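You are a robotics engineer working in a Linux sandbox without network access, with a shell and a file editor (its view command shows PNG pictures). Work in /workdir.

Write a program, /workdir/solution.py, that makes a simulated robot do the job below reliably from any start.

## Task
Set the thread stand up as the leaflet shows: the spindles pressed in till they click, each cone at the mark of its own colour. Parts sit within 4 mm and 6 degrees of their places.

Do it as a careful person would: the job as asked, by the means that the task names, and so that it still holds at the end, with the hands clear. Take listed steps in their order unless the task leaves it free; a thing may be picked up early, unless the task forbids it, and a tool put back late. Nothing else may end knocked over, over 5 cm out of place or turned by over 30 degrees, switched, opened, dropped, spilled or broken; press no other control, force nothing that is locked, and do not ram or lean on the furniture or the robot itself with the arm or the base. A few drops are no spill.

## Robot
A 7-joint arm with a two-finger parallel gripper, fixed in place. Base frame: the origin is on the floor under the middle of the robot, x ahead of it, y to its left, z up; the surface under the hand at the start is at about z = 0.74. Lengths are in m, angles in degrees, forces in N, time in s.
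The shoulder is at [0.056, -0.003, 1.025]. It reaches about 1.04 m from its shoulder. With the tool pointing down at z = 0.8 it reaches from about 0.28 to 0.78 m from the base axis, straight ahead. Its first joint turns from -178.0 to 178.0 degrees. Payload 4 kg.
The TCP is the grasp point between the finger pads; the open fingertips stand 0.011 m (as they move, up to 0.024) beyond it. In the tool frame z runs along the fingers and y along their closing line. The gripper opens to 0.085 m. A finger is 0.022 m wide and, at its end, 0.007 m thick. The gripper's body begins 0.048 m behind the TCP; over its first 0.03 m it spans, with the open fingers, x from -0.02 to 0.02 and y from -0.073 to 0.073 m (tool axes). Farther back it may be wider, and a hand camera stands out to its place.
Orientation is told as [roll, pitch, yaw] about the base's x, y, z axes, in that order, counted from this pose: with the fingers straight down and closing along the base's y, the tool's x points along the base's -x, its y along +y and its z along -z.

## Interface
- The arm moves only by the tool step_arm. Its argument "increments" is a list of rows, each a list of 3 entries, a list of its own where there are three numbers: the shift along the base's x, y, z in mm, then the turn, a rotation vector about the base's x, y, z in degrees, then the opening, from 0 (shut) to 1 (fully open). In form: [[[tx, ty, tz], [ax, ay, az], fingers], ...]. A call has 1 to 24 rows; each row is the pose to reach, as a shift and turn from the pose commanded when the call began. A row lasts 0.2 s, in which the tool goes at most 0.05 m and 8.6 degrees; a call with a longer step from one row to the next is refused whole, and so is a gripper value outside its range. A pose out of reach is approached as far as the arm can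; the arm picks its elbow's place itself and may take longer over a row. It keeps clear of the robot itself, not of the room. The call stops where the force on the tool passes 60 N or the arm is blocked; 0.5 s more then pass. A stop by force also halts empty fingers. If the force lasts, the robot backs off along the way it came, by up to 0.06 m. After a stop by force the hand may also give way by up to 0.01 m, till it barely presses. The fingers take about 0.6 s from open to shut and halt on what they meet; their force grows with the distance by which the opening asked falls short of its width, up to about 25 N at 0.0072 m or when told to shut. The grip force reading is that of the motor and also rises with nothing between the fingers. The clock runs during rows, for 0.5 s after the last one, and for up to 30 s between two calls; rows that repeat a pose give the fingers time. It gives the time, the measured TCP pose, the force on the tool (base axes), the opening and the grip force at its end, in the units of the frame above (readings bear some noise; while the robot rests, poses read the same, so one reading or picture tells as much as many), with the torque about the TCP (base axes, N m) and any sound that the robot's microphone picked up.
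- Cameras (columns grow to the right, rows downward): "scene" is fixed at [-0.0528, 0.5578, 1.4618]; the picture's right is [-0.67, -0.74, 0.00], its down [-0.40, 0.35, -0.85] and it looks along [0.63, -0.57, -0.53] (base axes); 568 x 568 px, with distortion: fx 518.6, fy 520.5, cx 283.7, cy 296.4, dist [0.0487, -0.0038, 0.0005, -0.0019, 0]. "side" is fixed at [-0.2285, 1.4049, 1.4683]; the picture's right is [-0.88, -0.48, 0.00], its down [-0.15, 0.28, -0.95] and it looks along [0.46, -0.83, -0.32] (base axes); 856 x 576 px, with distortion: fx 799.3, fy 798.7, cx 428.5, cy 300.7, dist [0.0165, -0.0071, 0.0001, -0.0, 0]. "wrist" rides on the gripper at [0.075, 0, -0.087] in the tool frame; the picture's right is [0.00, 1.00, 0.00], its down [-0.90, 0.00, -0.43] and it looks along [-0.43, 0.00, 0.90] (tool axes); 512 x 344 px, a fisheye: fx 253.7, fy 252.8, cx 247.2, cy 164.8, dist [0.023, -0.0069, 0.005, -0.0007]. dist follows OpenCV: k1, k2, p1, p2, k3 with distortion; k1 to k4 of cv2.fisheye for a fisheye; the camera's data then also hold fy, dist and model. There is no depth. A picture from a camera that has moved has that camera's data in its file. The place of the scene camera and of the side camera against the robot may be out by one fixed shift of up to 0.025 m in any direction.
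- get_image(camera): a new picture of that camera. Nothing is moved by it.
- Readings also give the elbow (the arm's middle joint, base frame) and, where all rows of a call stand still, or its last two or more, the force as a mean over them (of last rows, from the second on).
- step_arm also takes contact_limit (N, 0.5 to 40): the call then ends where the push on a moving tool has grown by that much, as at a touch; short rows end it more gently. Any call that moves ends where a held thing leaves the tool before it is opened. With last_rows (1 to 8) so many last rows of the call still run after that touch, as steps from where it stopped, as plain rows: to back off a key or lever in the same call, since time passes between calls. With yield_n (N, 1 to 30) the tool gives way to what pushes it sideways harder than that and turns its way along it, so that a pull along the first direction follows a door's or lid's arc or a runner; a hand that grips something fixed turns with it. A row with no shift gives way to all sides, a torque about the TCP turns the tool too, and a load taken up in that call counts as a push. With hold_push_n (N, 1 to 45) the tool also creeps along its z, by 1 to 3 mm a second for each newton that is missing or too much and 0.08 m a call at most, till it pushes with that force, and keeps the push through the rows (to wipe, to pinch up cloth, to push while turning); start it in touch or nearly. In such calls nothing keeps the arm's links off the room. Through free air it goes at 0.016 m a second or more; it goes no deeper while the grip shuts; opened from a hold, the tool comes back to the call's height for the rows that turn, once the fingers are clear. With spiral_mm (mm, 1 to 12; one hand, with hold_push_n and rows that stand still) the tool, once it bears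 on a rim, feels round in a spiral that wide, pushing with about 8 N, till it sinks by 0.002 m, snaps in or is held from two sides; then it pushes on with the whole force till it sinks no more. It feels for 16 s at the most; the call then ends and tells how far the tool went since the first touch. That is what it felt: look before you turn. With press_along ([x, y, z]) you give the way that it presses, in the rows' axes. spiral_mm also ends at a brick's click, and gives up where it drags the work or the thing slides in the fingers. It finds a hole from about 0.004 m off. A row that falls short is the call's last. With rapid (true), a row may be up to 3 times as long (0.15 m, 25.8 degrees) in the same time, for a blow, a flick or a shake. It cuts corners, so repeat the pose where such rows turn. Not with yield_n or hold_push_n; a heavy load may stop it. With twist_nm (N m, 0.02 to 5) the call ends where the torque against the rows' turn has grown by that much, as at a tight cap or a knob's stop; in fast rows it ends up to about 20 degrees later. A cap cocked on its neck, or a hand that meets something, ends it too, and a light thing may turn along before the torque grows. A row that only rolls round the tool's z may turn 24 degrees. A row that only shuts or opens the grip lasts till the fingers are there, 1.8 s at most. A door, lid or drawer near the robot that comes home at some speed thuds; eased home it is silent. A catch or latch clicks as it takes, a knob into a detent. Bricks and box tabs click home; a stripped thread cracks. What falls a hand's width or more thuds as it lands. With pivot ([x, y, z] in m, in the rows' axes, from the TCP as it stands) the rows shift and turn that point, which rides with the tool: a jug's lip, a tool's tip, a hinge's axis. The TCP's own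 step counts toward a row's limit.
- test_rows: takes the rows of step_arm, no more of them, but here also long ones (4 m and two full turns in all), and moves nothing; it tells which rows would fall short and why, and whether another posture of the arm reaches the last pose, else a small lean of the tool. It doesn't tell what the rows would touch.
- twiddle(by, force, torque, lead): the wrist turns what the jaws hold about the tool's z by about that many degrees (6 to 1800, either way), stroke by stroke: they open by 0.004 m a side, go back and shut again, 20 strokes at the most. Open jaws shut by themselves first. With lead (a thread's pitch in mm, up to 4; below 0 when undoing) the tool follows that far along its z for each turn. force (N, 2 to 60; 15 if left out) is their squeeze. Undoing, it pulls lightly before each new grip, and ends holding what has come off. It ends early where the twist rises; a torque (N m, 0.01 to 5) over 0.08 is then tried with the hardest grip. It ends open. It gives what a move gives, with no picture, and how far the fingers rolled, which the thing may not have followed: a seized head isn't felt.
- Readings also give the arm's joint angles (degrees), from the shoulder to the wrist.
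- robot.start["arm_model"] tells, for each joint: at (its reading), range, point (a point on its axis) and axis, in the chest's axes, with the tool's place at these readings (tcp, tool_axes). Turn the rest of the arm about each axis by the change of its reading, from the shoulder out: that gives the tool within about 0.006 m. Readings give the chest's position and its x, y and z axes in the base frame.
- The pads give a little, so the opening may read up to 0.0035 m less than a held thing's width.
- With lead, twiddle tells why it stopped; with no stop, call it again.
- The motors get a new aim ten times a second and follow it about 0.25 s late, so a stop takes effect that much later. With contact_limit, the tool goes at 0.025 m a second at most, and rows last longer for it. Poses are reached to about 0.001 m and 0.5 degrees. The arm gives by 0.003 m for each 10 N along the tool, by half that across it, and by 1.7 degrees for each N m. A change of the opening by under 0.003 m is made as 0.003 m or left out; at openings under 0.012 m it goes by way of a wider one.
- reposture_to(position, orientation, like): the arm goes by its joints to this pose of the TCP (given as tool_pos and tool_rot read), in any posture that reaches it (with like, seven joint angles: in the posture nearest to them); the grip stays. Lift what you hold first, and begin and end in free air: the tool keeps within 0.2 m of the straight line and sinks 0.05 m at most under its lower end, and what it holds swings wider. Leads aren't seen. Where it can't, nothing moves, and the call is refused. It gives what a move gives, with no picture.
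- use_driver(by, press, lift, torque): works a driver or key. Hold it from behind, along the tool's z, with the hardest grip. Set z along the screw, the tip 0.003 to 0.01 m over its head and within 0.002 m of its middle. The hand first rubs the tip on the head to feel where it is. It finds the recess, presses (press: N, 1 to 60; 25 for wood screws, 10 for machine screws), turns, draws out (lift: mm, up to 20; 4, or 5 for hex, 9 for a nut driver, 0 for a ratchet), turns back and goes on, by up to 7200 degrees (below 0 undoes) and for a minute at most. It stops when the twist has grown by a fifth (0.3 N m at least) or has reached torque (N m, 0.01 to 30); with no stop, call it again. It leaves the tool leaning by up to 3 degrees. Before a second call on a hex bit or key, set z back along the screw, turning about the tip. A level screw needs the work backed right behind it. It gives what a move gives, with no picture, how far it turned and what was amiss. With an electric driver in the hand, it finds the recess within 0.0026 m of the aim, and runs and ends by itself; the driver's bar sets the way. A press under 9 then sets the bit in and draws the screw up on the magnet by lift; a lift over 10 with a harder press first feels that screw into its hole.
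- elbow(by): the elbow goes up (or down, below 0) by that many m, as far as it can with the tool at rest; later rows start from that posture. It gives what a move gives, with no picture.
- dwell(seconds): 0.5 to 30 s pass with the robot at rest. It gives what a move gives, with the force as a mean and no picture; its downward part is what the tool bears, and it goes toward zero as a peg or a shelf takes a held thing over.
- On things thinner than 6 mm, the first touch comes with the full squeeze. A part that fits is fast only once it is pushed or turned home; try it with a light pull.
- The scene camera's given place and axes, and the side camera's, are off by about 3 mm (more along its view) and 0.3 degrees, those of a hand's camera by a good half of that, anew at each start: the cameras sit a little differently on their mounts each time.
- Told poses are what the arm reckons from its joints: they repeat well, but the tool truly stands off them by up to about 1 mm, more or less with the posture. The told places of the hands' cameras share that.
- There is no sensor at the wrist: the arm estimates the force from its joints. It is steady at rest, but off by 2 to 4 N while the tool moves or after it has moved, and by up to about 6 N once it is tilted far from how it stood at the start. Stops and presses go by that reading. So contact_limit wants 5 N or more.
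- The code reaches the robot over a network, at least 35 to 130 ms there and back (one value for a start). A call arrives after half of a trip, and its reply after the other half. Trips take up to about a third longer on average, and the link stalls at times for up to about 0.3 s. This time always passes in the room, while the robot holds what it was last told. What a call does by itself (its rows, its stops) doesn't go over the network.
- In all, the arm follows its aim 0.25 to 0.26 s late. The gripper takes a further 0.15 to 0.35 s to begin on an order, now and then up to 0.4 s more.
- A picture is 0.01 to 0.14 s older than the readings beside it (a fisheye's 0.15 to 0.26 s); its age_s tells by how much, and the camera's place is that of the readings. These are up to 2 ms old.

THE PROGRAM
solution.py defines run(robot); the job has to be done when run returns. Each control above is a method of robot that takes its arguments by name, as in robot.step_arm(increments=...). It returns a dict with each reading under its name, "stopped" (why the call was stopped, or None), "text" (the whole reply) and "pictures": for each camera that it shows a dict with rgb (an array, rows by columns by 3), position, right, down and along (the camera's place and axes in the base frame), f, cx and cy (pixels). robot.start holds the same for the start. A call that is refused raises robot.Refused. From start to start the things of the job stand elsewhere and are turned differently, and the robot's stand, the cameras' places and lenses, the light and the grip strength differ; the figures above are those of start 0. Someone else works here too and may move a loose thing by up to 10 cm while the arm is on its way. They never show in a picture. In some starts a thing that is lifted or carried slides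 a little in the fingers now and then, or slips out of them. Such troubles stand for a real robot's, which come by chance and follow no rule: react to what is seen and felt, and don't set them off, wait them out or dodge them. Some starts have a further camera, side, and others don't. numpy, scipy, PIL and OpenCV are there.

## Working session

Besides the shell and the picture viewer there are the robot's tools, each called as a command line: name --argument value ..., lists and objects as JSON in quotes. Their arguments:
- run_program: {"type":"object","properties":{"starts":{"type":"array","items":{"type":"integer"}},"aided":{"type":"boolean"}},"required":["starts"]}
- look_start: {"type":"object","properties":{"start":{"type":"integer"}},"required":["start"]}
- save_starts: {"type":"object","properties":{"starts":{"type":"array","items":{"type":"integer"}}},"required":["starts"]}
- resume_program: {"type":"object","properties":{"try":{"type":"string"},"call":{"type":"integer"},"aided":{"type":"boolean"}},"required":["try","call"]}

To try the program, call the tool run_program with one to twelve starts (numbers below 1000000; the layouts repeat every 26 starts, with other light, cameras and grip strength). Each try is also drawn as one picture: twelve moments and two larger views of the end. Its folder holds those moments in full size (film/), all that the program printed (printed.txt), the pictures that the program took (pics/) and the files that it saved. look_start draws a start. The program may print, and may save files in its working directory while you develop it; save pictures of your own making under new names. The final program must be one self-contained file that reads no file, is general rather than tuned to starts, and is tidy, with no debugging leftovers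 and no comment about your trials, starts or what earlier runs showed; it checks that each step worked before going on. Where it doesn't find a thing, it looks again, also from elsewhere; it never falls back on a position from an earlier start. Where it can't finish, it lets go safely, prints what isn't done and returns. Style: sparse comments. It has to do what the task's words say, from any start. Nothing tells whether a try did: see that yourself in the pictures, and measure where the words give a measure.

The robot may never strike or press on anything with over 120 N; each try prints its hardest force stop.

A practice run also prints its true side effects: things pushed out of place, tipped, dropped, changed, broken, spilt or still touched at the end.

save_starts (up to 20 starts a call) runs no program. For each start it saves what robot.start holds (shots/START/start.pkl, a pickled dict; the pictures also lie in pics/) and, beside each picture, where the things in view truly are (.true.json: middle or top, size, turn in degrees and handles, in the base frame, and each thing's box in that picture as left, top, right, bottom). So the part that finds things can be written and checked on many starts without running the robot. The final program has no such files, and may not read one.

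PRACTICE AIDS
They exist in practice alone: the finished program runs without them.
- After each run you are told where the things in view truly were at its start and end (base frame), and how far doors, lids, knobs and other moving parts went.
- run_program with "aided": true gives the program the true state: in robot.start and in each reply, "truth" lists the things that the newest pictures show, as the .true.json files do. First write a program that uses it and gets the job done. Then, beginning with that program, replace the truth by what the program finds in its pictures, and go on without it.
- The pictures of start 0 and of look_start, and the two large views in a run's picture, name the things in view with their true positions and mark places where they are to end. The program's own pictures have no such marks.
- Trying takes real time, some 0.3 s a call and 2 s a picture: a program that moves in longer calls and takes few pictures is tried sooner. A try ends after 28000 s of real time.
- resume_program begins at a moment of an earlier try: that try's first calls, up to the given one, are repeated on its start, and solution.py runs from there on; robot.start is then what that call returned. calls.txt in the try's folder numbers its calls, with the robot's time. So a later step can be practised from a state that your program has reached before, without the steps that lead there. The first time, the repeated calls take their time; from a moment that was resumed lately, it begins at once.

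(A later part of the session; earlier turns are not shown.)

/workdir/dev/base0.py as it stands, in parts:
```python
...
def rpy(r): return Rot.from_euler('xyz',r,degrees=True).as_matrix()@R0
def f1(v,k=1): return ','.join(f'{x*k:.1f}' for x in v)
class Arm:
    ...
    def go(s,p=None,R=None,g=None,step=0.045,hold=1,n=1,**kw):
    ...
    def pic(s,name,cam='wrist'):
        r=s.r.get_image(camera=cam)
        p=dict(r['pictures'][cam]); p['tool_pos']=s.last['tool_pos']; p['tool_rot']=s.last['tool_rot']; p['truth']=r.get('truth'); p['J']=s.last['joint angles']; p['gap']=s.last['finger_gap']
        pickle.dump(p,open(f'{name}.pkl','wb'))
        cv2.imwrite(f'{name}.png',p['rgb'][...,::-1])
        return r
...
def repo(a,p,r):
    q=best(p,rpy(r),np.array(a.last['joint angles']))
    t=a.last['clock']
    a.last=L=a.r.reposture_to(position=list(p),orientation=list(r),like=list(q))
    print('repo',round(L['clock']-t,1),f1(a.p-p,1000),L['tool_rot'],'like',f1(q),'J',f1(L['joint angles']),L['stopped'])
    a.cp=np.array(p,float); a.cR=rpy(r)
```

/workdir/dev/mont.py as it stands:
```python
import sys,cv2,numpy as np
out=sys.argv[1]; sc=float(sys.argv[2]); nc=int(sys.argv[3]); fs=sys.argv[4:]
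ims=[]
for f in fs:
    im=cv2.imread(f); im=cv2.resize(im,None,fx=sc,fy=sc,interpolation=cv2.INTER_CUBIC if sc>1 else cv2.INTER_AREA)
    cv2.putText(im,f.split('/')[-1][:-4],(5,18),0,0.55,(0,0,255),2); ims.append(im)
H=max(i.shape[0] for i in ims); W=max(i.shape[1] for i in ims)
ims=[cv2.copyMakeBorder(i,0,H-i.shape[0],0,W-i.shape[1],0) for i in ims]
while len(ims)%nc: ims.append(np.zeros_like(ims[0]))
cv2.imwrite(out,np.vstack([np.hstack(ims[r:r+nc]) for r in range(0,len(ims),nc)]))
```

```bash
cd /workdir; ls runs; cat runs/006*/log.txt | sed 's/like.*//; s/ err [-0-9.,]* [-0-9.,]* / /' | cut -c1-230
```

```text
003_start0
004_start0
004_start1
005_start1
006_start1
PAD 0
repo 1.9 -0.1,0.0,-0.3 [0.1, -0.1, 45.0] 
t 135.9 at 514.3,113.3,823.0 F -0.6,1.2,1.7 gap 0.0679 0.1  
t 137.1 at 513.9,113.5,773.6 F 0.8,0.3,0.4 gap 0.0679 0.0  
t 139.5 at 514.3,113.6,774.4 F -0.2,0.3,3.1 gap 0.0363 22.1  
t 141.6 at 513.8,113.5,893.2 F -1.1,0.1,0.2 gap 0.0347 18.6  
t 144.4 at 613.1,-250.0,905.1 F -0.2,0.1,1.4 gap 0.0347 19.0  
t 145.6 at 613.0,-250.2,864.9 F -1.9,1.1,0.6 gap 0.0347 18.3  
t 147.3 at 613.4,-249.9,851.1 F -0.9,-0.8,1.8 gap 0.0347 18.7 stopped in row 2: the force on the tool changed by a 
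t 148.5 at 613.5,-249.9,851.1 F -0.9,-0.3,1.2 gap 0.0347 18.5 stopped in row 1: the force on the tool changed by a 
t 149.8 at 613.3,-249.9,851.0 F -0.9,-0.3,0.9 gap 0.0635 0.1  
t 151.2 at 613.4,-250.5,981.7 F -1.1,0.4,-1.9 gap 0.0635 0.1  
PAD 1
repo 2.9 -0.4,-0.0,0.5 [0.1, -15.0, 60.1] 
t 155.5 at 527.7,187.7,822.0 F 0.1,-0.4,-0.1 gap 0.0685 0.0  
t 156.7 at 528.0,188.0,772.7 F -1.1,0.8,2.4 gap 0.0685 0.0  
t 158.9 at 527.4,188.1,773.8 F 1.7,0.1,4.6 gap 0.0375 23.7  
t 161.0 at 527.7,188.1,892.6 F 0.0,0.4,0.8 gap 0.0363 20.7  
t 163.7 at 609.5,-150.7,904.2 F -0.1,0.2,-0.2 gap 0.0363 20.6  
t 164.8 at 609.2,-150.5,864.0 F 0.5,1.0,0.4 gap 0.0363 21.1  
t 166.3 at 609.6,-150.8,857.0 F -0.3,1.7,1.2 gap 0.0363 20.5 stopped in row 1: the force on the tool changed by a 
t 167.4 at 609.9,-150.8,857.1 F -0.6,0.8,1.7 gap 0.0363 21.0 stopped in row 1: the force on the tool changed by a 
t 169.1 at 609.9,-150.8,857.1 F -0.4,0.6,1.5 gap 0.0645 0.0  
t 170.5 at 609.4,-150.3,987.8 F 0.2,-0.1,1.1 gap 0.0645 0.0  
PAD 2
repo 2.9 0.9,-0.8,0.6 [0.0, -19.9, 69.8] 
t 175.6 at 545.1,264.6,822.7 F -1.3,-1.0,0.8 gap 0.0685 0.0  
t 176.8 at 545.4,264.8,772.3 F -0.7,1.0,0.4 gap 0.0685 0.1  
t 179.0 at 544.6,264.8,773.2 F -2.1,3.0,2.5 gap 0.0384 10.3  
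t 181.2 at 545.3,264.0,892.6 F -0.9,0.6,-1.3 gap 0.0387 10.5  
t 183.7 at 608.3,-52.6,904.2 F -1.0,0.8,0.6 gap 0.0387 10.3  
t 184.7 at 608.6,-52.5,864.4 F 0.7,0.1,0.2 gap 0.0387 10.3  
t 186.2 at 608.9,-51.0,855.7 F -0.6,0.5,2.2 gap 0.0387 10.1 stopped in row 1: the force on the tool changed by a 
t 187.3 at 608.9,-51.0,855.7 F 0.2,-1.2,1.1 gap 0.0387 9.6 stopped in row 1: the force on the tool changed by a 
t 188.8 at 608.2,-51.5,855.4 F 0.4,0.5,1.6 gap 0.0639 0.1  
t 190.4 at 608.2,-52.0,985.4 F 1.5,0.9,0.3 gap 0.0639 0.0  
HOLDER 0
t 191.7 at 608.4,-52.2,1036.1 F -0.4,0.1,1.1 gap 0.0639 0.1  
repo 2.0 -0.3,0.1,0.5 [-0.1, 0.1, 25.1] 
t 195.1 at 505.9,8.5,842.1 F -0.1,0.3,0.4 gap 0.0512 0.1  
t 196.4 at 506.3,7.9,781.8 F -0.6,0.1,0.5 gap 0.0512 0.1  
t 198.4 at 506.4,7.9,782.2 F -0.6,0.1,0.7 gap 0.0279 23.9  
t 200.9 at 506.2,7.9,932.4 F 0.5,0.7,0.0 gap 0.0279 23.7  
t 203.2 at 613.8,-249.4,931.9 F 0.1,1.4,-0.4 gap 0.0279 23.8  
t 204.2 at 613.7,-249.5,892.1 F 0.6,0.4,0.9 gap 0.0279 23.8  
t 206.2 at 613.7,-249.9,862.0 F -0.4,0.3,0.8 gap 0.0279 24.4  
t 209.6 at 613.5,-250.0,808.1 F -0.3,0.0,1.0 gap 0.0279 24.0 stopped in row 3: the force on the tool changed by a 
t 211.3 at 613.5,-250.0,808.1 F -0.2,0.1,1.0 gap 0.0468 0.2  
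t 212.9 at 614.1,-250.3,908.1 F 0.0,-1.0,2.4 gap 0.0468 0.0  
HOLDER 1
t 214.2 at 613.4,-250.1,958.4 F -0.8,0.7,0.8 gap 0.0468 0.1  
repo 3.2 0.4,-1.1,-0.8 [0.1, -15.2, 44.8] 
t 218.8 at 634.3,199.4,846.8 F -0.6,-0.3,0.8 gap 0.0508 0.1  
t 220.8 at 633.9,199.3,788.1 F 0.6,1.1,1.5 gap 0.0508 0.1  
t 222.9 at 633.9,199.3,788.1 F 0.7,1.1,1.5 gap 0.0279 23.1  
t 225.4 at 634.1,199.5,937.8 F -0.5,0.7,0.8 gap 0.0279 23.9  
t 227.8 at 610.1,-150.3,931.4 F -0.2,0.3,-0.4 gap 0.0279 24.0  
t 228.8 at 610.7,-150.5,891.9 F 0.4,0.1,0.2 gap 0.0279 23.8  
t 231.0 at 611.2,-150.5,866.8 F 0.0,0.8,0.9 gap 0.0279 23.4 stopped in row 2: the force on the tool changed by a 
t 234.5 at 610.5,-150.7,808.1 F 0.5,1.1,3.4 gap 0.0273 21.6 stopped in row 3: the force on the tool changed by a 
t 236.0 at 610.5,-150.8,807.2 F 0.4,-0.3,1.2 gap 0.0471 0.0  
t 237.4 at 610.6,-150.6,907.5 F 0.8,-0.1,0.0 gap 0.0471 0.1  
HOLDER 2
t 238.7 at 610.7,-151.1,957.9 F -0.6,0.9,0.1 gap 0.0471 0.2  
repo 2.4 0.4,0.4,0.2 [-0.1, -25.1, 50.2] 
t 242.5 at 679.7,318.3,840.6 F 0.1,1.4,1.4 gap 0.0512 0.1  
t 243.8 at 679.4,318.2,780.7 F 0.3,1.0,1.6 gap 0.0512 0.1  
t 245.3 at 679.7,318.4,781.1 F 1.1,0.1,0.0 gap 0.0285 24.0  
t 247.8 at 679.3,318.1,930.7 F 0.7,-1.2,-0.3 gap 0.0285 24.1  
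t 250.6 at 607.9,-52.1,931.5 F 0.9,-0.5,1.1 gap 0.0285 24.1  
t 251.6 at 608.2,-51.7,891.3 F 0.2,-0.2,-0.6 gap 0.0285 23.8  
t 253.7 at 608.5,-52.1,860.8 F 0.2,0.1,0.9 gap 0.0285 24.1  
t 257.1 at 608.5,-52.0,806.9 F 1.5,0.9,0.4 gap 0.0285 24.0 stopped in row 3: the force on the tool changed by a 
t 258.4 at 608.5,-52.0,806.9 F 2.1,1.1,-0.8 gap 0.0471 0.1  
t 259.9 at 608.8,-51.8,906.9 F -0.4,-1.0,1.5 gap 0.0471 0.0  
CONE 1
t 261.2 at 608.6,-51.8,957.5 F 0.6,0.1,2.4 gap 0.0471 0.0  
repo 2.4 -0.5,0.2,0.2 [0.1, -14.8, 30.0] 
t 264.9 at 688.5,88.2,898.9 F -0.6,0.4,1.2 gap 0.0719 0.1  
t 266.3 at 688.0,87.9,829.2 F -1.2,0.6,0.5 gap 0.0725 0.1  
t 268.0 at 687.9,87.8,829.4 F -1.0,0.1,1.1 gap 0.044 19.3  
t 269.6 at 688.6,88.0,912.8 F 0.3,1.3,1.3 gap 0.0381 0.1 stopped in row 5: the held thing left the tool; the  
t 271.7 at 611.0,-150.1,983.0 F 0.4,-1.4,0.4 gap 0.0381 0.0  
t 272.9 at 611.0,-150.5,932.8 F 1.6,-0.1,1.5 gap 0.0381 0.1  
t 277.6 at 611.3,-150.6,837.5 F -0.7,0.2,1.7 gap 0.0381 0.1  
t 279.1 at 611.3,-150.6,837.5 F -0.7,0.2,1.6 gap 0.0679 0.0  
t 280.5 at 610.8,-150.3,937.9 F 0.0,1.0,2.1 gap 0.0679 0.0  
CONE 2
t 281.8 at 611.2,-150.5,987.9 F -0.8,-0.2,0.9 gap 0.0679 0.1  
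repo 2.1 0.4,0.7,1.0 [0.0, -20.1, 39.9] 
t 285.3 at 717.3,199.4,898.9 F -0.4,0.5,0.8 gap 0.0728 0.1  
t 286.6 at 716.7,199.3,828.7 F 0.2,-1.0,0.1 gap 0.0728 0.2  
t 288.8 at 716.7,199.0,829.2 F -1.1,-0.1,0.0 gap 0.0437 24.2  
t 291.5 at 716.5,199.5,989.1 F -1.0,1.0,0.6 gap 0.0437 23.7  
t 293.8 at 609.8,-51.2,983.0 F -0.6,1.8,1.4 gap 0.0437 23.4  
t 295.0 at 610.1,-51.3,932.5 F 0.1,0.7,0.0 gap 0.0437 23.5  
t 299.4 at 610.3,-50.6,849.1 F -0.5,-0.8,0.9 gap 0.0437 23.9 stopped in row 3: the force on the tool changed by a 
t 300.9 at 610.5,-50.9,849.3 F -0.6,-0.8,1.6 gap 0.0679 0.0  
t 302.3 at 610.2,-51.4,949.8 F -0.4,1.1,0.3 gap 0.0679 0.0  
CONE 0
t 303.6 at 610.5,-51.0,999.4 F 0.2,0.0,-1.1 gap 0.0679 0.0  
repo 2.9 0.4,0.2,0.5 [0.1, -29.9, 40.1] 
t 307.9 at 788.5,291.1,891.5 F -0.1,0.1,2.5 gap 0.0728 0.1  
t 309.2 at 789.8,291.3,822.2 F -1.2,0.0,1.1 gap 0.0728 0.0  
t 311.4 at 789.1,291.2,822.0 F -1.1,0.7,0.9 gap 0.044 23.7  
t 314.1 at 788.4,291.8,982.3 F 0.7,0.3,0.6 gap 0.044 24.0  
t 317.7 at 609.6,-250.3,982.3 F 0.2,1.0,-0.1 gap 0.0431 21.6  
t 318.9 at 609.3,-249.2,932.2 F -0.3,-0.6,1.6 gap 0.0431 21.7  
t 323.4 at 609.6,-250.3,850.1 F -0.8,0.0,2.8 gap 0.0431 22.1 stopped in row 3: the force on the tool changed by a 
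t 325.1 at 609.5,-249.9,850.0 F -0.6,0.0,2.3 gap 0.0685 0.0  
t 326.5 at 609.7,-249.9,950.1 F 0.7,0.7,1.8 gap 0.0685 0.1  
MAST
t 328.0 at 609.4,-250.1,1049.9 F 0.9,0.8,-0.4 gap 0.0685 0.1  
repo 2.6 -0.3,-0.5,-0.2 [0.1, -29.8, -3.0] 
t 332.0 at 658.8,-434.8,1056.2 F -0.6,-0.2,1.2 gap 0.0425 0.1  
t 333.1 at 658.8,-434.8,1015.1 F 1.1,0.6,0.6 gap 0.0425 0.1  
t 334.4 at 658.9,-434.3,976.0 F -1.0,2.2,1.9 gap 0.0425 0.1  
t 336.1 at 658.9,-434.4,976.1 F -0.9,2.2,1.8 gap 0.0121 23.8  
t 337.8 at 658.8,-434.0,1046.1 F -0.2,0.6,-0.7 gap 0.0121 23.9  
t 339.2 at 680.2,-319.5,1046.5 F 0.3,0.2,-0.5 gap 0.0121 23.8  
t 341.0 at 685.5,-149.5,1037.3 F 0.2,0.2,0.8 gap 0.0121 23.6  
t 342.1 at 673.3,-149.6,1025.5 F -0.4,-0.1,0.6 gap 0.0121 23.9  
t 343.6 at 673.8,-150.0,1016.6 F -2.0,0.7,2.0 gap 0.0121 23.4 stopped in row 1: the force on the tool changed by a 
t 362.7 at 678.5,-152.2,989.2 F -5.9,3.4,8.1 gap 0.0121 24.1  {'the tool went since the first touch': [0.0049, -0.0021, -0.0008]}
t 364.9 at 676.6,-152.4,989.2 F 0.0,-1.2,1.1 gap 0.0428 0.0  
t 366.1 at 679.0,-154.0,1034.0 F -1.2,0.0,1.4 gap 0.0428 0.1  
GUIDE
t 367.2 at 678.6,-154.1,1064.6 F -1.2,-0.3,1.4 gap 0.0428 0.0  
repo 2.4 -0.3,-0.6,0.4 [0.0, -25.0, -3.1] 
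t 371.3 at 592.2,-490.4,826.3 F -0.3,0.0,1.4 gap 0.0428 0.0  
t 374.2 at 592.1,-489.9,776.9 F 0.1,1.3,0.1 gap 0.0428 0.1  
t 376.2 at 592.1,-489.9,777.3 F 0.1,1.3,0.1 gap 0.0239 23.7  
t 379.1 at 591.6,-489.6,1066.4 F -0.6,1.6,0.8 gap 0.0239 23.9  
t 381.7 at 666.8,-149.3,1059.0 F 0.2,0.7,-0.2 gap 0.0239 23.7  
t 382.8 at 666.4,-150.0,1041.0 F -0.5,0.0,3.0 gap 0.0239 23.8  
t 384.1 at 667.1,-150.5,1040.8 F -1.3,-0.2,0.9 gap 0.0239 23.6 stopped in row 1: the force on the tool changed by a 
t 401.4 at 672.5,-151.8,1040.6 F -1.5,-0.3,8.0 gap 0.0239 23.4  {'the tool went since the first touch': [0.0051, -0.0019, -0.0001]}
t 403.4 at 672.5,-151.8,1040.1 F -1.2,0.3,1.6 gap 0.0425 0.0  
t 404.6 at 671.1,-152.8,1093.8 F -1.9,1.7,0.7 gap 0.0418 0.0  
```

```bash
cd /workdir/runs/006_start1; python3 ../../dev/mont.py ../../v/a.png 1.0 3 p0d.png p0f.png h0a.png h0d.png h2e.png h2i.png c2a.png c2e.png c0i.png;  python3 ../../dev/mont.py ../../v/b.png 1.0 3 mb.png me.png mg.png mi.png ga.png gb.png gf.png gi.png gj.png
```

```text
(no output)
```

View /workdir/v/a.png

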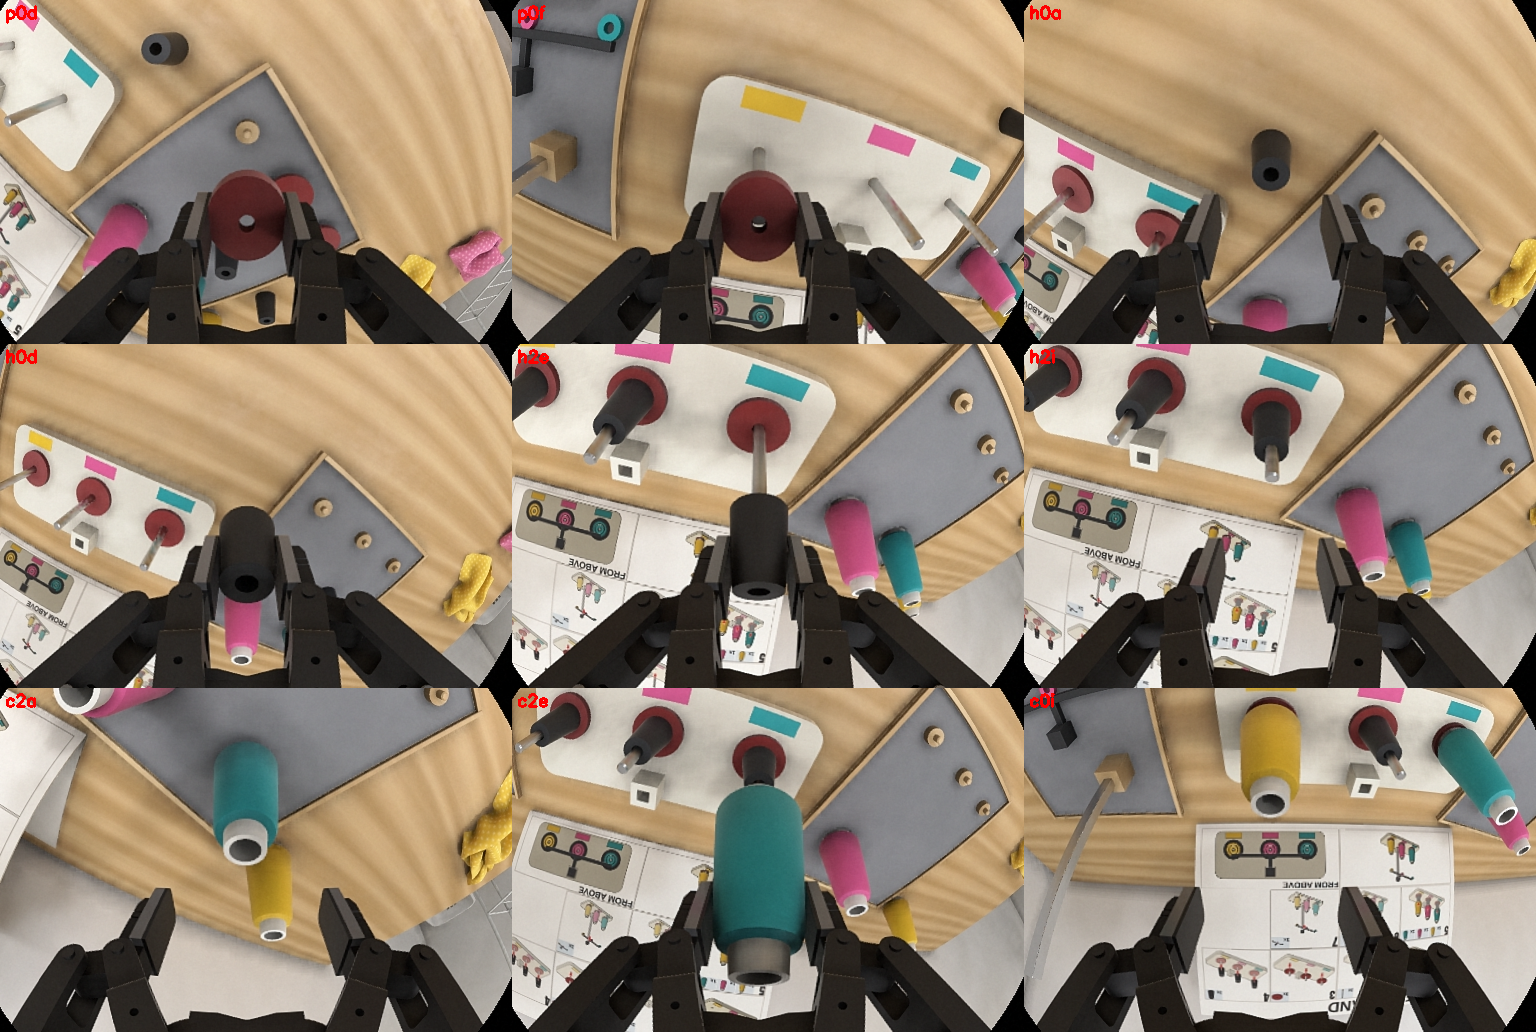

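View /workdir/v/b.png

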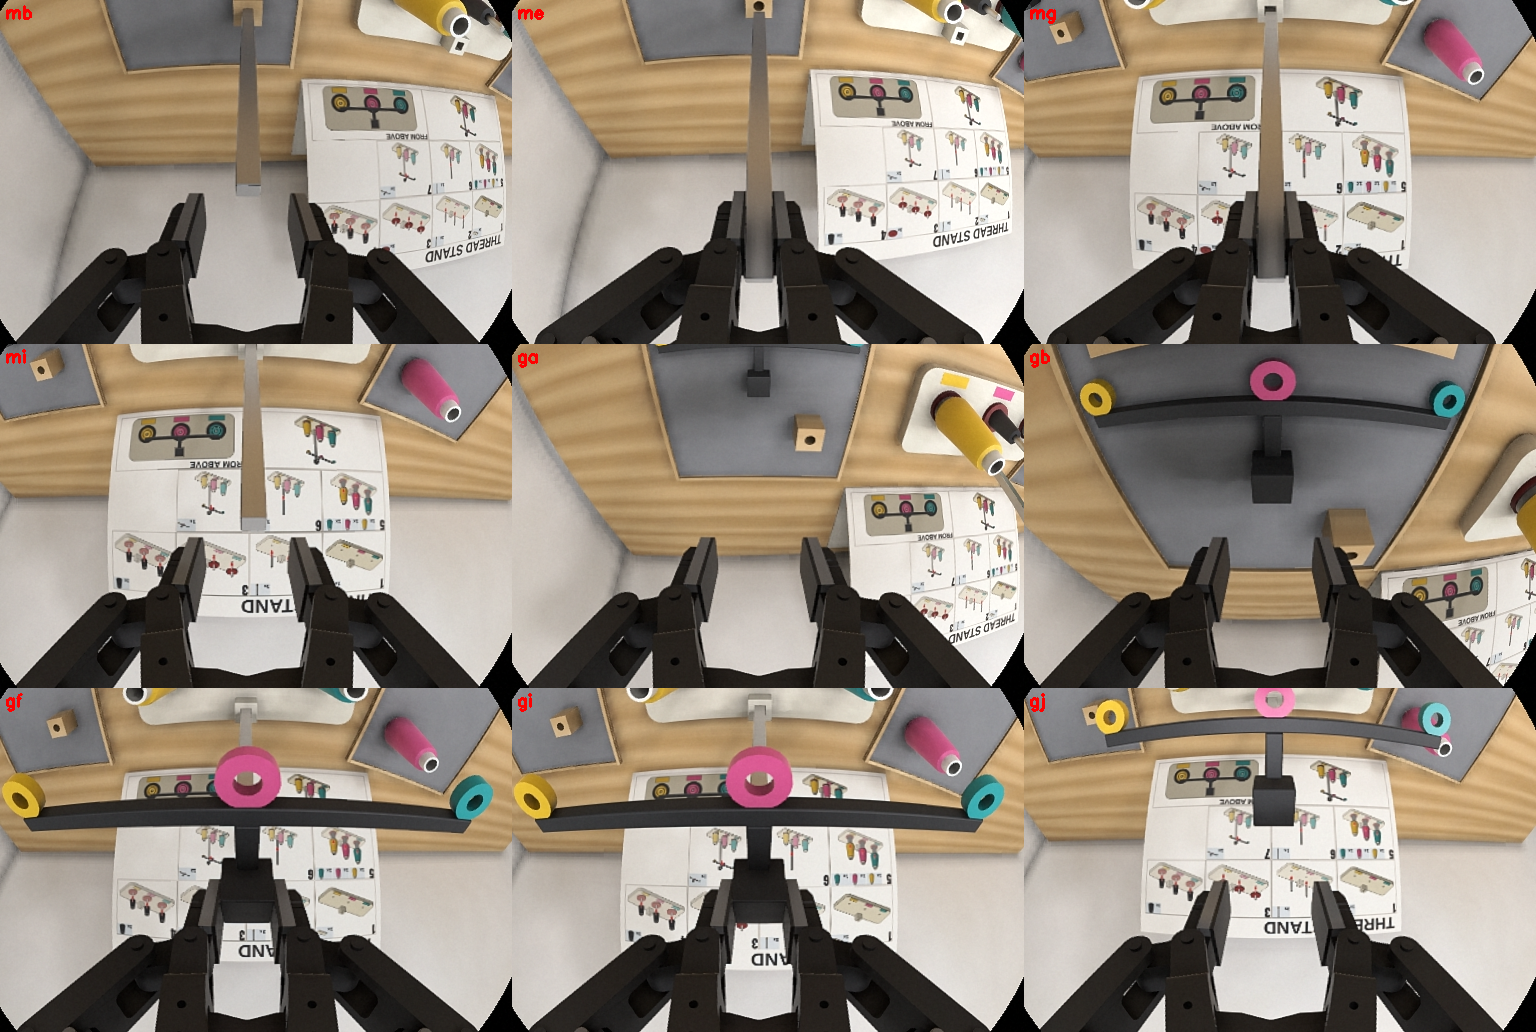

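```bash
cd /workdir; cat dev/base0.py > solution.py; cat >> solution.py <<'E'
import sys
Z=np.array([0,0,1.])
def az(p): return np.degrees(np.arctan2(p[1],p[0]-0.06))
def run(robot):
    sys.stdout=open('log.txt','w',buffering=1)
    a=Arm(robot)
    known=[]
    def see(name,cam='wrist'):
        r=a.pic(name,cam)
        T=[t for t in r['truth'] if 'centre' in t] if isinstance(r['truth'],list) else [t for t in r['truth']['things'] if 'centre' in t]
        for t in T:
            t['c']=np.array(t['centre'])
            c=[k for k in known if k['name']==t['name']]
            n=3 if t['name'] in('spool spindle','felt pad','cone holder') else 1
            d=[np.linalg.norm(k['c']-t['c']) for k in c]
            if c and (min(d)<0.004 or len(c)>=n):
                free=[k for k in c if not any(u is not t and u['name']==t['name'] and np.linalg.norm(np.array(u['centre'])-k['c'])<0.004 for u in T)] or c
                k=min(free,key=lambda k:np.linalg.norm(k['c']-t['c']) if not k.get('held') or min(d)<0.004 else 0.0041)
                if np.linalg.norm(k['c']-t['c'])>0.004 and not k.get('held'): print('!!MOVED',name,t['name'],k['c'],t['c'],t.get('tilt'))
                k.update(t)
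            else: known.append(dict(t))
    def rel(k,tag):
        v=a.R.T@(k['c']-a.p); print('  REL',tag,k['name'],f1(v,1000),'tilt',k.get('tilt'),'yaw',k.get('yaw'),'gap',a.last['finger_gap'],a.last['grip_force'])
    for i,z in enumerate((-45,-25,-3,18,38)):
        p=np.array([0.06+0.46*np.cos(np.radians(z)),0.46*np.sin(np.radians(z)),1.07])
        if i==0: a.go([a.p[0],a.p[1],max(a.p[2],1.1)]); repo(a,p,[0,-12,z+15])
        else: a.go(p,rpy([0,-12,z+15]))
        see(f'sv{i}')
    see('sc','scene')
    B=[k for k in known if 'base' in k['name']]
    if B: B=B[0]['c'].copy()
    else:
        a.go([0.55,-0.1,1.0],rpy([0,0,10])); see('bb'); B=[k for k in known if 'base' in k['name']][0]['c'].copy()
    H=np.array([0.6132,B[1],0.76])
    repo(a,H+[0,0,0.22],[0,0,20])
    for i,(h,y) in enumerate(((0.17,20),(0.07,20),(0.07,95),(0.07,170),(0.17,170))):
        a.go(H+h*Z,rpy([0,0,y])); see(f'cal{i}')
    def tilt_for(p,yaw,t0):
        for t in range(t0,50,5):
            R=rpy([0,-t,yaw])
            if all(np.linalg.norm(p+h*Z-0.3095*R[:,2]-[0.06,0,1.025])<0.715 for h in(0,0.12)): return t
        return 45
    jobs=[('spool spindle',i) for i in range(3)]+[('felt pad',i) for i in range(3)]+[('cone holder',i) for i in range(3)]+[('yellow thread cone',0),('pink thread cone',1),('teal thread cone',2),('guide mast',3),('thread guide',3)]
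    for n,(name,i) in enumerate(jobs):
      tag=f'{n:02d}'
      for att in range(3):
        c=[k for k in known if k['name']==name and not k.get('done') and k.get('tilt',0)<8]
        print('==',name,i,att)
        if not c: print('!!none upright',[(k['c'],k.get('tilt')) for k in known if k['name']==name]); break
        k=min(c,key=lambda k:np.hypot(*k['c'][:2]))
        up,dep,t0,op,g,half={'spool spindle':(0.035,0,15,0.45,0,0.047),'felt pad':(0,0.015,20,0.8,[0.55,0.53,0.51][i%3],0.003),'cone holder':(0.0075,0.012,15,0.6,0,0.0225),'guide mast':(0.105,0,20,0.5,0,0.125),'thread guide':(0.004,0.016,15,0.5,0,0.012)}.get(name,(0.021,0.008,15,0.85,0,0.054))
        def cen():
            if name=='thread guide': y=np.radians(k['yaw']+90); return k['c']+0.0285*np.array([np.cos(y),np.sin(y),0])
            return k['c'].copy()
        yaw=az(k['c'])+20 if 'guide' not in name else k['yaw']+90
        t=tilt_for(cen()+up*Z,yaw,t0); R=rpy([0,-t,yaw]); off=up*Z-dep*R[:,2]
        G=cen()+off
        a.go(np.r_[a.cp[:2],max(a.cp[2],1.06 if ('spindle' in name or 'guide' in name) else 0.97)])
        try: repo(a,np.r_[(G-0.1*R[:,2])[:2],1.06 if ('spindle' in name or 'guide' in name) else 0.97],[0,-t,yaw])
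        except Exception as e: print('!!repo',e); break
        a.go(G+0.10*Z-0.03*R[:,2]+0.04*R[:,1],R,g=op); see(f'{tag}_{att}a')
        if np.linalg.norm(cen()+off-G)>0.004: continue
        a.go(G+0.05*Z); see(f'{tag}_{att}b')
        if np.linalg.norm(cen()+off-G)>0.004: continue
        a.go(G); see(f'{tag}_{att}c')
        if np.linalg.norm(cen()+off-G)>0.004: continue
        k['held']=1
        a.go(g=g); rel(k,'grip')
        seat=H+[0,(i-1)*0.1,0] if i<3 else H+[0.0595,0,0]
        zin,zend={'spool spindle':(0.76,0.746),'felt pad':(0.84,0.764),'cone holder':(0.84,0.766),'guide mast':(0.787,0.76),'thread guide':(1.01,0.99)}.get(name,(0.84,0.766))
        zc={'spool spindle':0.85,'guide mast':0.81,'thread guide':1.04}.get(name,0.89)
        a.go(G+(zc+half-k['c'][2])*Z,step=0.03); see(f'{tag}_{att}d'); rel(k,'lift')
        def lost():
            if a.last['grip_force']<1 or a.last['finger_gap']<0.003 or 'left' in (a.last['stopped'] or ''):
                see(f'{tag}_{att}x','scene'); print('!!LOST',k['name'],k['c'],k.get('tilt'),'tool',a.p); k['held']=0; a.go(g=op); return True
        if lost(): continue
        y1=az(seat)+20 if 'guide' not in name else 0.2
        R=rpy([0,-t,y1]); off=up*Z-dep*R[:,2]+half*Z
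        if name=='spool spindle': a.go(np.r_[0.52,H[1]-0.17,zc]+off,R)
        if name=='guide mast': a.go(np.r_[0.69,H[1]-0.17,zc]+off,R)
        if lost(): continue
        a.go(np.r_[seat[:2],zc]+off,R)
        if lost(): continue
        a.go(np.r_[seat[:2],zin+0.025]+off); see(f'{tag}_{att}e'); rel(k,'hover')
        if lost(): continue
        if name=='thread guide':
            m=[q for q in known if q['name']=='guide mast'][0]['c']; seat=seat+2*(m-seat)
        off=a.p-cen()+half*Z
        a.go(np.r_[seat[:2],zin+0.006]+off); see(f'{tag}_{att}f'); rel(k,'near')
        if lost(): continue
        a.go(np.r_[seat[:2],zend-0.003]+off,contact_limit=6)
        if a.p[2]-off[2]>zend+0.006 and name!='felt pad':
            a.go(hold_push_n=10,spiral_mm=4,press_along=[0,0,-1],n=3)
            if a.p[2]-off[2]>zend+0.003: a.go(a.cp+(zend-0.003-a.p[2]+off[2])*Z,contact_limit=6)
        print('  END foot z',round(a.p[2]-off[2],4))
        a.go(g=op); a.go(a.cp+(0.10 if 'pad' in name else 0.06)*Z); see(f'{tag}_{att}g'); print('  AT',k['c'],k.get('tilt')); k['held']=0; k['done']=1
        if name=='guide mast':
            a.go(a.cp+[0,0.05,0.02],rpy([0,-10,-25])); see(f'{tag}_{att}h')
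            a.go(a.cp+[0,-0.1,0.0],rpy([0,-10,30])); see(f'{tag}_{att}i')
        if name=='thread guide':
            top=cen()+0.012*Z
            a.go(top+0.06*Z,rpy([0,0,20]),g=0,hold=3); a.go(top+0.0*Z,contact_limit=10); a.go(top+0.06*Z,g=1); see(f'{tag}_{att}h'); print('  AT',k['c'],k.get('tilt'))
        break
    see('end','scene')
E
```

```text
(no output)
```

run_program --starts '[0,1,2,3,4,5,9,14]' --aided true

```text
start 0: the program ran to its end; ended at 379 s after 323 calls; force stops 0; side effects: none; picture: runs/007_start0/film.png
truly, at the start (base frame, m): guide mast middle [0.652, -0.425, 0.871], turned -89.0 degrees; thread guide middle [0.663, -0.533, 0.758], turned -140.0 degrees; felt pad middle [0.547, 0.269, 0.758], turned -102.0 degrees; cone holder middle [0.644, 0.385, 0.762], turned 13.0 degrees; teal thread cone middle [0.716, 0.152, 0.8], turned -102.0 degrees; felt pad middle [0.53, 0.191, 0.758], turned -102.0 degrees; cone holder middle [0.695, 0.323, 0.762], turned -122.0 degrees; pink thread cone middle [0.699, 0.073, 0.8], turned -102.0 degrees; felt pad middle [0.514, 0.113, 0.758], turned -102.0 degrees; cone holder middle [0.541, 0.038, 0.762], turned -43.0 degrees; yellow thread cone middle [0.733, 0.23, 0.8], turned -102.0 degrees; spool spindle middle [0.492, -0.417, 0.793], turned -89.0 degrees; spool spindle middle [0.493, -0.487, 0.793], turned -89.0 degrees; spool spindle middle [0.495, -0.557, 0.793], turned -89.0 degrees; spindle tray middle [0.593, -0.486, 0.76], turned -89.0 degrees
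truly, at the end (base frame, m): guide mast middle [0.671, -0.15, 0.885], turned -90.0 degrees; thread guide middle [0.64, -0.15, 1.003], turned -90.0 degrees; felt pad middle [0.547, 0.27, 0.758], turned -102.0 degrees; cone holder middle [0.614, -0.15, 0.788], turned -31.0 degrees; teal thread cone middle [0.613, -0.051, 0.82], turned -120.0 degrees; felt pad middle [0.613, -0.05, 0.763], turned -129.0 degrees; cone holder middle [0.614, -0.05, 0.788], turned -155.0 degrees; pink thread cone middle [0.613, -0.15, 0.82], turned -124.0 degrees; felt pad middle [0.614, -0.151, 0.763], turned -120.0 degrees; cone holder middle [0.614, -0.25, 0.782], turned -75.0 degrees; yellow thread cone middle [0.613, -0.251, 0.814], turned -145.0 degrees; spool spindle middle [0.614, -0.25, 0.793], turned -69.0 degrees; spool spindle middle [0.614, -0.15, 0.794], turned -32.0 degrees; spool spindle middle [0.531, -0.254, 0.745], turned -8.0 degrees; leaflet middle [0.876, -0.131, 0.873], turned -90.0 degrees; thread stand base middle [0.628, -0.15, 0.763], turned -90.0 degrees

start 1: the program ran to its end; ended at 384 s after 348 calls; force stops 0; side effects: none; picture: runs/007_start1/film.png
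truly, at the start (base frame, m): guide mast middle [0.66, -0.434, 0.871], turned -94.0 degrees; thread guide middle [0.568, -0.488, 0.758], turned -94.0 degrees; felt pad middle [0.547, 0.269, 0.758], turned -102.0 degrees; cone holder middle [0.683, 0.322, 0.762], turned -142.0 degrees; teal thread cone middle [0.719, 0.201, 0.8], turned -13.0 degrees; felt pad middle [0.53, 0.191, 0.758], turned -102.0 degrees; cone holder middle [0.636, 0.202, 0.768], turned 127.0 degrees; pink thread cone middle [0.69, 0.089, 0.8], turned 61.0 degrees; felt pad middle [0.514, 0.113, 0.758], turned -102.0 degrees; cone holder middle [0.506, 0.008, 0.762], turned 15.0 degrees; yellow thread cone middle [0.792, 0.294, 0.794], turned -17.0 degrees; spool spindle middle [0.501, -0.414, 0.793], turned -94.0 degrees; spool spindle middle [0.497, -0.484, 0.793], turned -94.0 degrees; spool spindle middle [0.493, -0.554, 0.793], turned -94.0 degrees; thread stand base middle [0.628, -0.15, 0.763], turned -90.0 degrees
truly, at the end (base frame, m): guide mast middle [0.671, -0.15, 0.885], turned -90.0 degrees; thread guide middle [0.64, -0.15, 1.003], turned -90.0 degrees; felt pad middle [0.546, 0.269, 0.758], turned -99.0 degrees; cone holder middle [0.613, -0.05, 0.782], turned -172.0 degrees; teal thread cone middle [0.613, -0.05, 0.814], turned -34.0 degrees; felt pad middle [0.614, -0.15, 0.763], turned -139.0 degrees; cone holder middle [0.614, -0.15, 0.788], turned 92.0 degrees; pink thread cone middle [0.613, -0.151, 0.82], turned 41.0 degrees; felt pad middle [0.613, -0.25, 0.763], turned -141.0 degrees; cone holder middle [0.614, -0.25, 0.788], turned -10.0 degrees; yellow thread cone middle [0.613, -0.251, 0.82], turned -63.0 degrees; spool spindle middle [0.614, -0.25, 0.794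], turned -62.0 degrees; spool spindle middle [0.614, -0.15, 0.793], turned -61.0 degrees; spool spindle middle [0.614, -0.05, 0.794], turned -46.0 degrees; leaflet middle [0.876, -0.15, 0.873], turned -90.0 degrees; thread stand base middle [0.628, -0.15, 0.763], turned -90.0 degrees

start 2: the program ran to its end; ended at 383 s after 343 calls; force stops 0; side effects: none; picture: runs/007_start2/film.png
truly, at the start (base frame, m): guide mast middle [0.646, -0.39, 0.871], turned -81.0 degrees; thread guide middle [0.568, -0.463, 0.758], turned -81.0 degrees; felt pad middle [0.547, 0.32, 0.758], turned -102.0 degrees; cone holder middle [0.594, 0.433, 0.762], turned -147.0 degrees; teal thread cone middle [0.716, 0.202, 0.8], turned -102.0 degrees; felt pad middle [0.53, 0.241, 0.758], turned -102.0 degrees; cone holder middle [0.531, 0.439, 0.762], turned 170.0 degrees; pink thread cone middle [0.699, 0.124, 0.8], turned -102.0 degrees; felt pad middle [0.514, 0.163, 0.758], turned -102.0 degrees; cone holder middle [0.562, 0.165, 0.768], turned -98.0 degrees; yellow thread cone middle [0.764, 0.265, 0.8], turned 116.0 degrees; spool spindle middle [0.486, -0.406, 0.793], turned -81.0 degrees; spool spindle middle [0.497, -0.475, 0.793], turned -81.0 degrees; spool spindle middle [0.509, -0.544, 0.793], turned -81.0 degrees; pink napkin middle [0.355, 0.631, 0.76], its own corners [[0.352, 0.619, 0.74], [0.341, 0.578, 0.741], [0.415, 0.574, 0.741], [0.378, 0.706, 0.741]], 20% lying open
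truly, at the end (base frame, m): guide mast middle [0.671, -0.1, 0.885], turned -90.0 degrees; thread guide middle [0.64, -0.1, 1.002], turned -90.0 degrees; felt pad middle [0.547, 0.32, 0.758], turned -102.0 degrees; cone holder middle [0.614, 0.001, 0.788], turned 174.0 degrees; teal thread cone middle [0.614, 0.001, 0.82], turned -119.0 degrees; felt pad middle [0.614, 0.0, 0.763], turned -125.0 degrees; cone holder middle [0.614, -0.099, 0.788], turned 117.0 degrees; pink thread cone middle [0.613, -0.1, 0.82], turned -123.0 degrees; felt pad middle [0.614, -0.1, 0.763], turned -134.0 degrees; cone holder middle [0.614, -0.199, 0.782], turned -138.0 degrees; yellow thread cone middle [0.613, -0.2, 0.814], turned 76.0 degrees; spool spindle middle [0.614, -0.2, 0.794], turned -57.0 degrees; spool spindle middle [0.614, -0.1, 0.794], turned -46.0 degrees; spool spindle middle [0.614, 0.0, 0.793], turned -31.0 degrees; thread stand base middle [0.628, -0.1, 0.763], turned -90.0 degrees; leaflet middle [0.882, -0.09, 0.873], turned -91.0 degrees

start 3: the program ran to its end; ended at 407 s after 342 calls; force stops 0; side effects: none; picture: runs/007_start3/film.png
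truly, at the start (base frame, m): guide mast middle [0.664, -0.391, 0.871], turned -82.0 degrees; thread guide middle [0.585, -0.464, 0.758], turned -82.0 degrees; felt pad middle [0.547, 0.319, 0.758], turned -102.0 degrees; cone holder middle [0.664, 0.4, 0.762], turned -88.0 degrees; teal thread cone middle [0.716, 0.202, 0.8], turned -102.0 degrees; felt pad middle [0.53, 0.241, 0.758], turned -102.0 degrees; cone holder middle [0.601, 0.25, 0.768], turned -14.0 degrees; pink thread cone middle [0.617, 0.162, 0.8], turned -16.0 degrees; felt pad middle [0.514, 0.163, 0.758], turned -102.0 degrees; cone holder middle [0.513, 0.082, 0.762], turned 153.0 degrees; yellow thread cone middle [0.739, 0.275, 0.8], turned 128.0 degrees; spool spindle middle [0.504, -0.405, 0.793], turned -82.0 degrees; spool spindle middle [0.514, -0.474, 0.793], turned -82.0 degrees; spool spindle middle [0.524, -0.543, 0.793], turned -82.0 degrees; cone tray middle [0.633, 0.219, 0.752], turned -102.0 degrees; thread stand base middle [0.628, -0.1, 0.763], turned -90.0 degrees
truly, at the end (base frame, m): guide mast middle [0.671, -0.1, 0.885], turned -90.0 degrees; thread guide middle [0.64, -0.1, 1.003], turned -90.0 degrees; felt pad middle [0.557, 0.312, 0.761], turned -103.0 degrees; cone holder middle [0.613, 0.001, 0.788], turned -122.0 degrees; teal thread cone middle [0.614, 0.0, 0.82], turned -119.0 degrees; felt pad middle [0.613, 0.0, 0.763], turned -125.0 degrees; cone holder middle [0.613, -0.101, 0.788], turned -49.0 degrees; pink thread cone middle [0.613, -0.1, 0.82], turned -43.0 degrees; felt pad middle [0.614, -0.101, 0.763], turned -135.0 degrees; cone holder middle [0.614, -0.2, 0.782], turned 122.0 degrees; yellow thread cone middle [0.613, -0.2, 0.814], turned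 86.0 degrees; spool spindle middle [0.614, -0.2, 0.794], turned -70.0 degrees; spool spindle middle [0.614, -0.1, 0.794], turned -39.0 degrees; spool spindle middle [0.614, 0.0, 0.794], turned -28.0 degrees; leaflet middle [0.87, -0.085, 0.873], turned -93.0 degrees; thread stand base middle [0.628, -0.1, 0.763], turned -90.0 degrees

start 4: the program ran to its end; ended at 391 s after 349 calls; force stops 0; side effects: none; picture: runs/007_start4/film.png
truly, at the start (base frame, m): guide mast middle [0.652, -0.271, 0.871], turned -87.0 degrees; thread guide middle [0.567, -0.335, 0.758], turned -87.0 degrees; felt pad middle [0.547, 0.419, 0.758], turned -102.0 degrees; cone holder middle [0.625, 0.386, 0.768], turned -120.0 degrees; teal thread cone middle [0.703, 0.28, 0.8], turned -105.0 degrees; felt pad middle [0.53, 0.341, 0.758], turned -102.0 degrees; cone holder middle [0.618, 0.467, 0.762], turned -87.0 degrees; pink thread cone middle [0.7, 0.223, 0.8], turned -102.0 degrees; felt pad middle [0.514, 0.263, 0.758], turned -102.0 degrees; cone holder middle [0.418, 0.209, 0.762], turned 68.0 degrees; yellow thread cone middle [0.733, 0.38, 0.8], turned -102.0 degrees; spool spindle middle [0.492, -0.269, 0.793], turned -87.0 degrees; spool spindle middle [0.495, -0.339, 0.793], turned -87.0 degrees; spool spindle middle [0.498, -0.409, 0.793], turned -87.0 degrees; thread stand base middle [0.628, 0.0, 0.763], turned -90.0 degrees
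truly, at the end (base frame, m): guide mast middle [0.671, 0.0, 0.885], turned -90.0 degrees; thread guide middle [0.64, 0.0, 1.002], turned -90.0 degrees; felt pad middle [0.614, 0.1, 0.763], turned -135.0 degrees; cone holder middle [0.614, 0.0, 0.788], turned -154.0 degrees; teal thread cone middle [0.614, 0.101, 0.82], turned -118.0 degrees; felt pad middle [0.614, 0.0, 0.763], turned -141.0 degrees; cone holder middle [0.614, 0.1, 0.788], turned -117.0 degrees; pink thread cone middle [0.614, 0.001, 0.82], turned -121.0 degrees; felt pad middle [0.613, -0.1, 0.763], turned -138.0 degrees; cone holder middle [0.613, -0.1, 0.788], turned 28.0 degrees; yellow thread cone middle [0.613, -0.1, 0.82], turned -142.0 degrees; spool spindle middle [0.614, -0.1, 0.794], turned -84.0 degrees; spool spindle middle [0.614, 0.0, 0.793], turned -50.0 degrees; spool spindle middle [0.614, 0.1, 0.794], turned -35.0 degrees; leaflet middle [0.87, -0.048, 0.873], turned -91.0 degrees; thread stand base middle [0.628, 0.0, 0.763], turned -90.0 degrees

start 5: the program ran to its end; ended at 366 s after 336 calls; force stops 0; side effects: none; picture: runs/007_start5/film.png
truly, at the start (base frame, m): guide mast middle [0.677, -0.403, 0.871], turned -89.0 degrees; thread guide middle [0.59, -0.464, 0.758], turned -89.0 degrees; felt pad middle [0.547, 0.319, 0.758], turned -102.0 degrees; cone holder middle [0.637, 0.324, 0.768], turned -111.0 degrees; teal thread cone middle [0.61, 0.171, 0.8], turned 160.0 degrees; felt pad middle [0.53, 0.241, 0.758], turned -102.0 degrees; cone holder middle [0.608, 0.411, 0.762], turned -87.0 degrees; pink thread cone middle [0.705, 0.115, 0.8], turned -141.0 degrees; felt pad middle [0.514, 0.163, 0.758], turned -102.0 degrees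; cone holder middle [0.502, 0.086, 0.762], turned 26.0 degrees; yellow thread cone middle [0.77, 0.26, 0.8], turned 34.0 degrees; spool spindle middle [0.517, -0.395, 0.793], turned -89.0 degrees; spool spindle middle [0.518, -0.465, 0.793], turned -89.0 degrees; spool spindle middle [0.519, -0.535, 0.793], turned -89.0 degrees; spindle tray middle [0.618, -0.464, 0.76], turned -89.0 degrees
truly, at the end (base frame, m): guide mast middle [0.671, -0.1, 0.885], turned -90.0 degrees; thread guide middle [0.64, -0.1, 1.002], turned -90.0 degrees; felt pad middle [0.547, 0.319, 0.758], turned -102.0 degrees; cone holder middle [0.613, -0.101, 0.782], turned -150.0 degrees; teal thread cone middle [0.613, -0.001, 0.82], turned 143.0 degrees; felt pad middle [0.614, 0.0, 0.763], turned -122.0 degrees; cone holder middle [0.613, 0.0, 0.788], turned -123.0 degrees; pink thread cone middle [0.614, -0.1, 0.814], turned -161.0 degrees; felt pad middle [0.512, 0.16, 0.763], turned -100.0 degrees; cone holder middle [0.613, -0.201, 0.782], turned -3.0 degrees; yellow thread cone middle [0.614, -0.2, 0.814], turned -7.0 degrees; spool spindle middle [0.614, -0.2, 0.794], turned -70.0 degrees; spool spindle middle [0.614, -0.1, 0.793], turned -54.0 degrees; spool spindle middle [0.614, 0.0, 0.794], turned -52.0 degrees; leaflet middle [0.876, -0.1, 0.873], turned -90.0 degrees; thread stand base middle [0.628, -0.1, 0.763], turned -90.0 degrees

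start 9: the program ran to its end; ended at 398 s after 316 calls; force stops 0; side effects: none; picture: runs/007_start9/film.png
truly, at the start (base frame, m): guide mast middle [0.705, -0.38, 0.871], turned -91.0 degrees; thread guide middle [0.615, -0.438, 0.758], turned -91.0 degrees; felt pad middle [0.597, 0.32, 0.758], turned -102.0 degrees; cone holder middle [0.657, 0.371, 0.762], turned 78.0 degrees; teal thread cone middle [0.766, 0.202, 0.8], turned -102.0 degrees; felt pad middle [0.581, 0.241, 0.758], turned -102.0 degrees; cone holder middle [0.643, 0.247, 0.768], turned 81.0 degrees; pink thread cone middle [0.749, 0.123, 0.8], turned -102.0 degrees; felt pad middle [0.565, 0.163, 0.758], turned -102.0 degrees; cone holder middle [0.536, -0.005, 0.762], turned 153.0 degrees; yellow thread cone middle [0.764, 0.274, 0.769], turned 55.0 degrees; spool spindle middle [0.545, -0.367, 0.793], turned -91.0 degrees; spool spindle middle [0.544, -0.437, 0.793], turned -91.0 degrees; spool spindle middle [0.542, -0.507, 0.793], turned -91.0 degrees
truly, at the end (base frame, m): guide mast middle [0.503, -0.12, 0.788], turned -77.0 degrees; thread guide middle [0.379, -0.15, 0.781], turned -79.0 degrees; felt pad middle [0.597, 0.319, 0.758], turned -102.0 degrees; cone holder middle [0.549, -0.007, 0.757], turned 113.0 degrees; teal thread cone middle [0.619, 0.077, 0.763], turned 95.0 degrees; felt pad middle [0.588, 0.0, 0.743], turned -126.0 degrees; cone holder middle [0.502, -0.029, 0.753], turned 106.0 degrees; pink thread cone middle [0.525, -0.063, 0.762], turned -107.0 degrees; felt pad middle [0.582, -0.042, 0.764], turned 119.0 degrees; cone holder middle [0.572, -0.154, 0.753], turned -45.0 degrees; yellow thread cone middle [0.764,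 0.274, 0.769], turned 54.0 degrees; spool spindle middle [0.556, -0.206, 0.745], turned -88.0 degrees; spool spindle middle [0.554, -0.112, 0.745], turned -78.0 degrees; spool spindle middle [0.557, 0.094, 0.744], turned 104.0 degrees; thread stand base middle [0.678, -0.1, 0.763], turned -90.0 degrees; spindle tray middle [0.643, -0.439, 0.76], turned -91.0 degrees

start 14: the program ran to its end; ended at 371 s after 310 calls; force stops 0; side effects: none; picture: runs/007_start14/film.png
truly, at the start (base frame, m): guide mast middle [0.675, -0.279, 0.871], turned -82.0 degrees; thread guide middle [0.596, -0.352, 0.758], turned -82.0 degrees; felt pad middle [0.546, 0.419, 0.758], turned -101.0 degrees; cone holder middle [0.629, 0.501, 0.762], turned 28.0 degrees; teal thread cone middle [0.716, 0.302, 0.8], turned -102.0 degrees; felt pad middle [0.53, 0.341, 0.758], turned -102.0 degrees; cone holder middle [0.643, 0.339, 0.768], turned 32.0 degrees; pink thread cone middle [0.753, 0.104, 0.762], turned -33.0 degrees; felt pad middle [0.514, 0.263, 0.758], turned -102.0 degrees; cone holder middle [0.504, 0.063, 0.762], turned -75.0 degrees; yellow thread cone middle [0.733, 0.38, 0.8], turned -102.0 degrees; spool spindle middle [0.515, -0.293, 0.793], turned -82.0 degrees; spool spindle middle [0.525, -0.362, 0.793], turned -82.0 degrees; spool spindle middle [0.536, -0.432, 0.793], turned -82.0 degrees; cone tray middle [0.633, 0.32, 0.752], turned -102.0 degrees
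truly, at the end (base frame, m): guide mast middle [0.671, 0.0, 0.885], turned -90.0 degrees; thread guide middle [0.64, 0.0, 1.003], turned -90.0 degrees; felt pad middle [0.546, 0.419, 0.758], turned -101.0 degrees; cone holder middle [0.614, 0.101, 0.788], turned -3.0 degrees; teal thread cone middle [0.614, 0.1, 0.82], turned -116.0 degrees; felt pad middle [0.614, 0.1, 0.763], turned -128.0 degrees; cone holder middle [0.613, 0.0, 0.788], turned 2.0 degrees; pink thread cone middle [0.753, 0.104, 0.762], turned -33.0 degrees; felt pad middle [0.614, -0.001, 0.763], turned -144.0 degrees; cone holder middle [0.614, -0.099, 0.782], turned -95.0 degrees; yellow thread cone middle [0.613, -0.099, 0.814], turned -142.0 degrees; spool spindle middle [0.614, -0.1, 0.793], turned -59.0 degrees; spool spindle middle [0.614, 0.0, 0.793], turned -44.0 degrees; spool spindle middle [0.614, 0.1, 0.794], turned -8.0 degrees; leaflet middle [0.877, 0.001, 0.873], turned -90.0 degrees; thread stand base middle [0.628, 0.0, 0.763], turned -90.0 degrees
```

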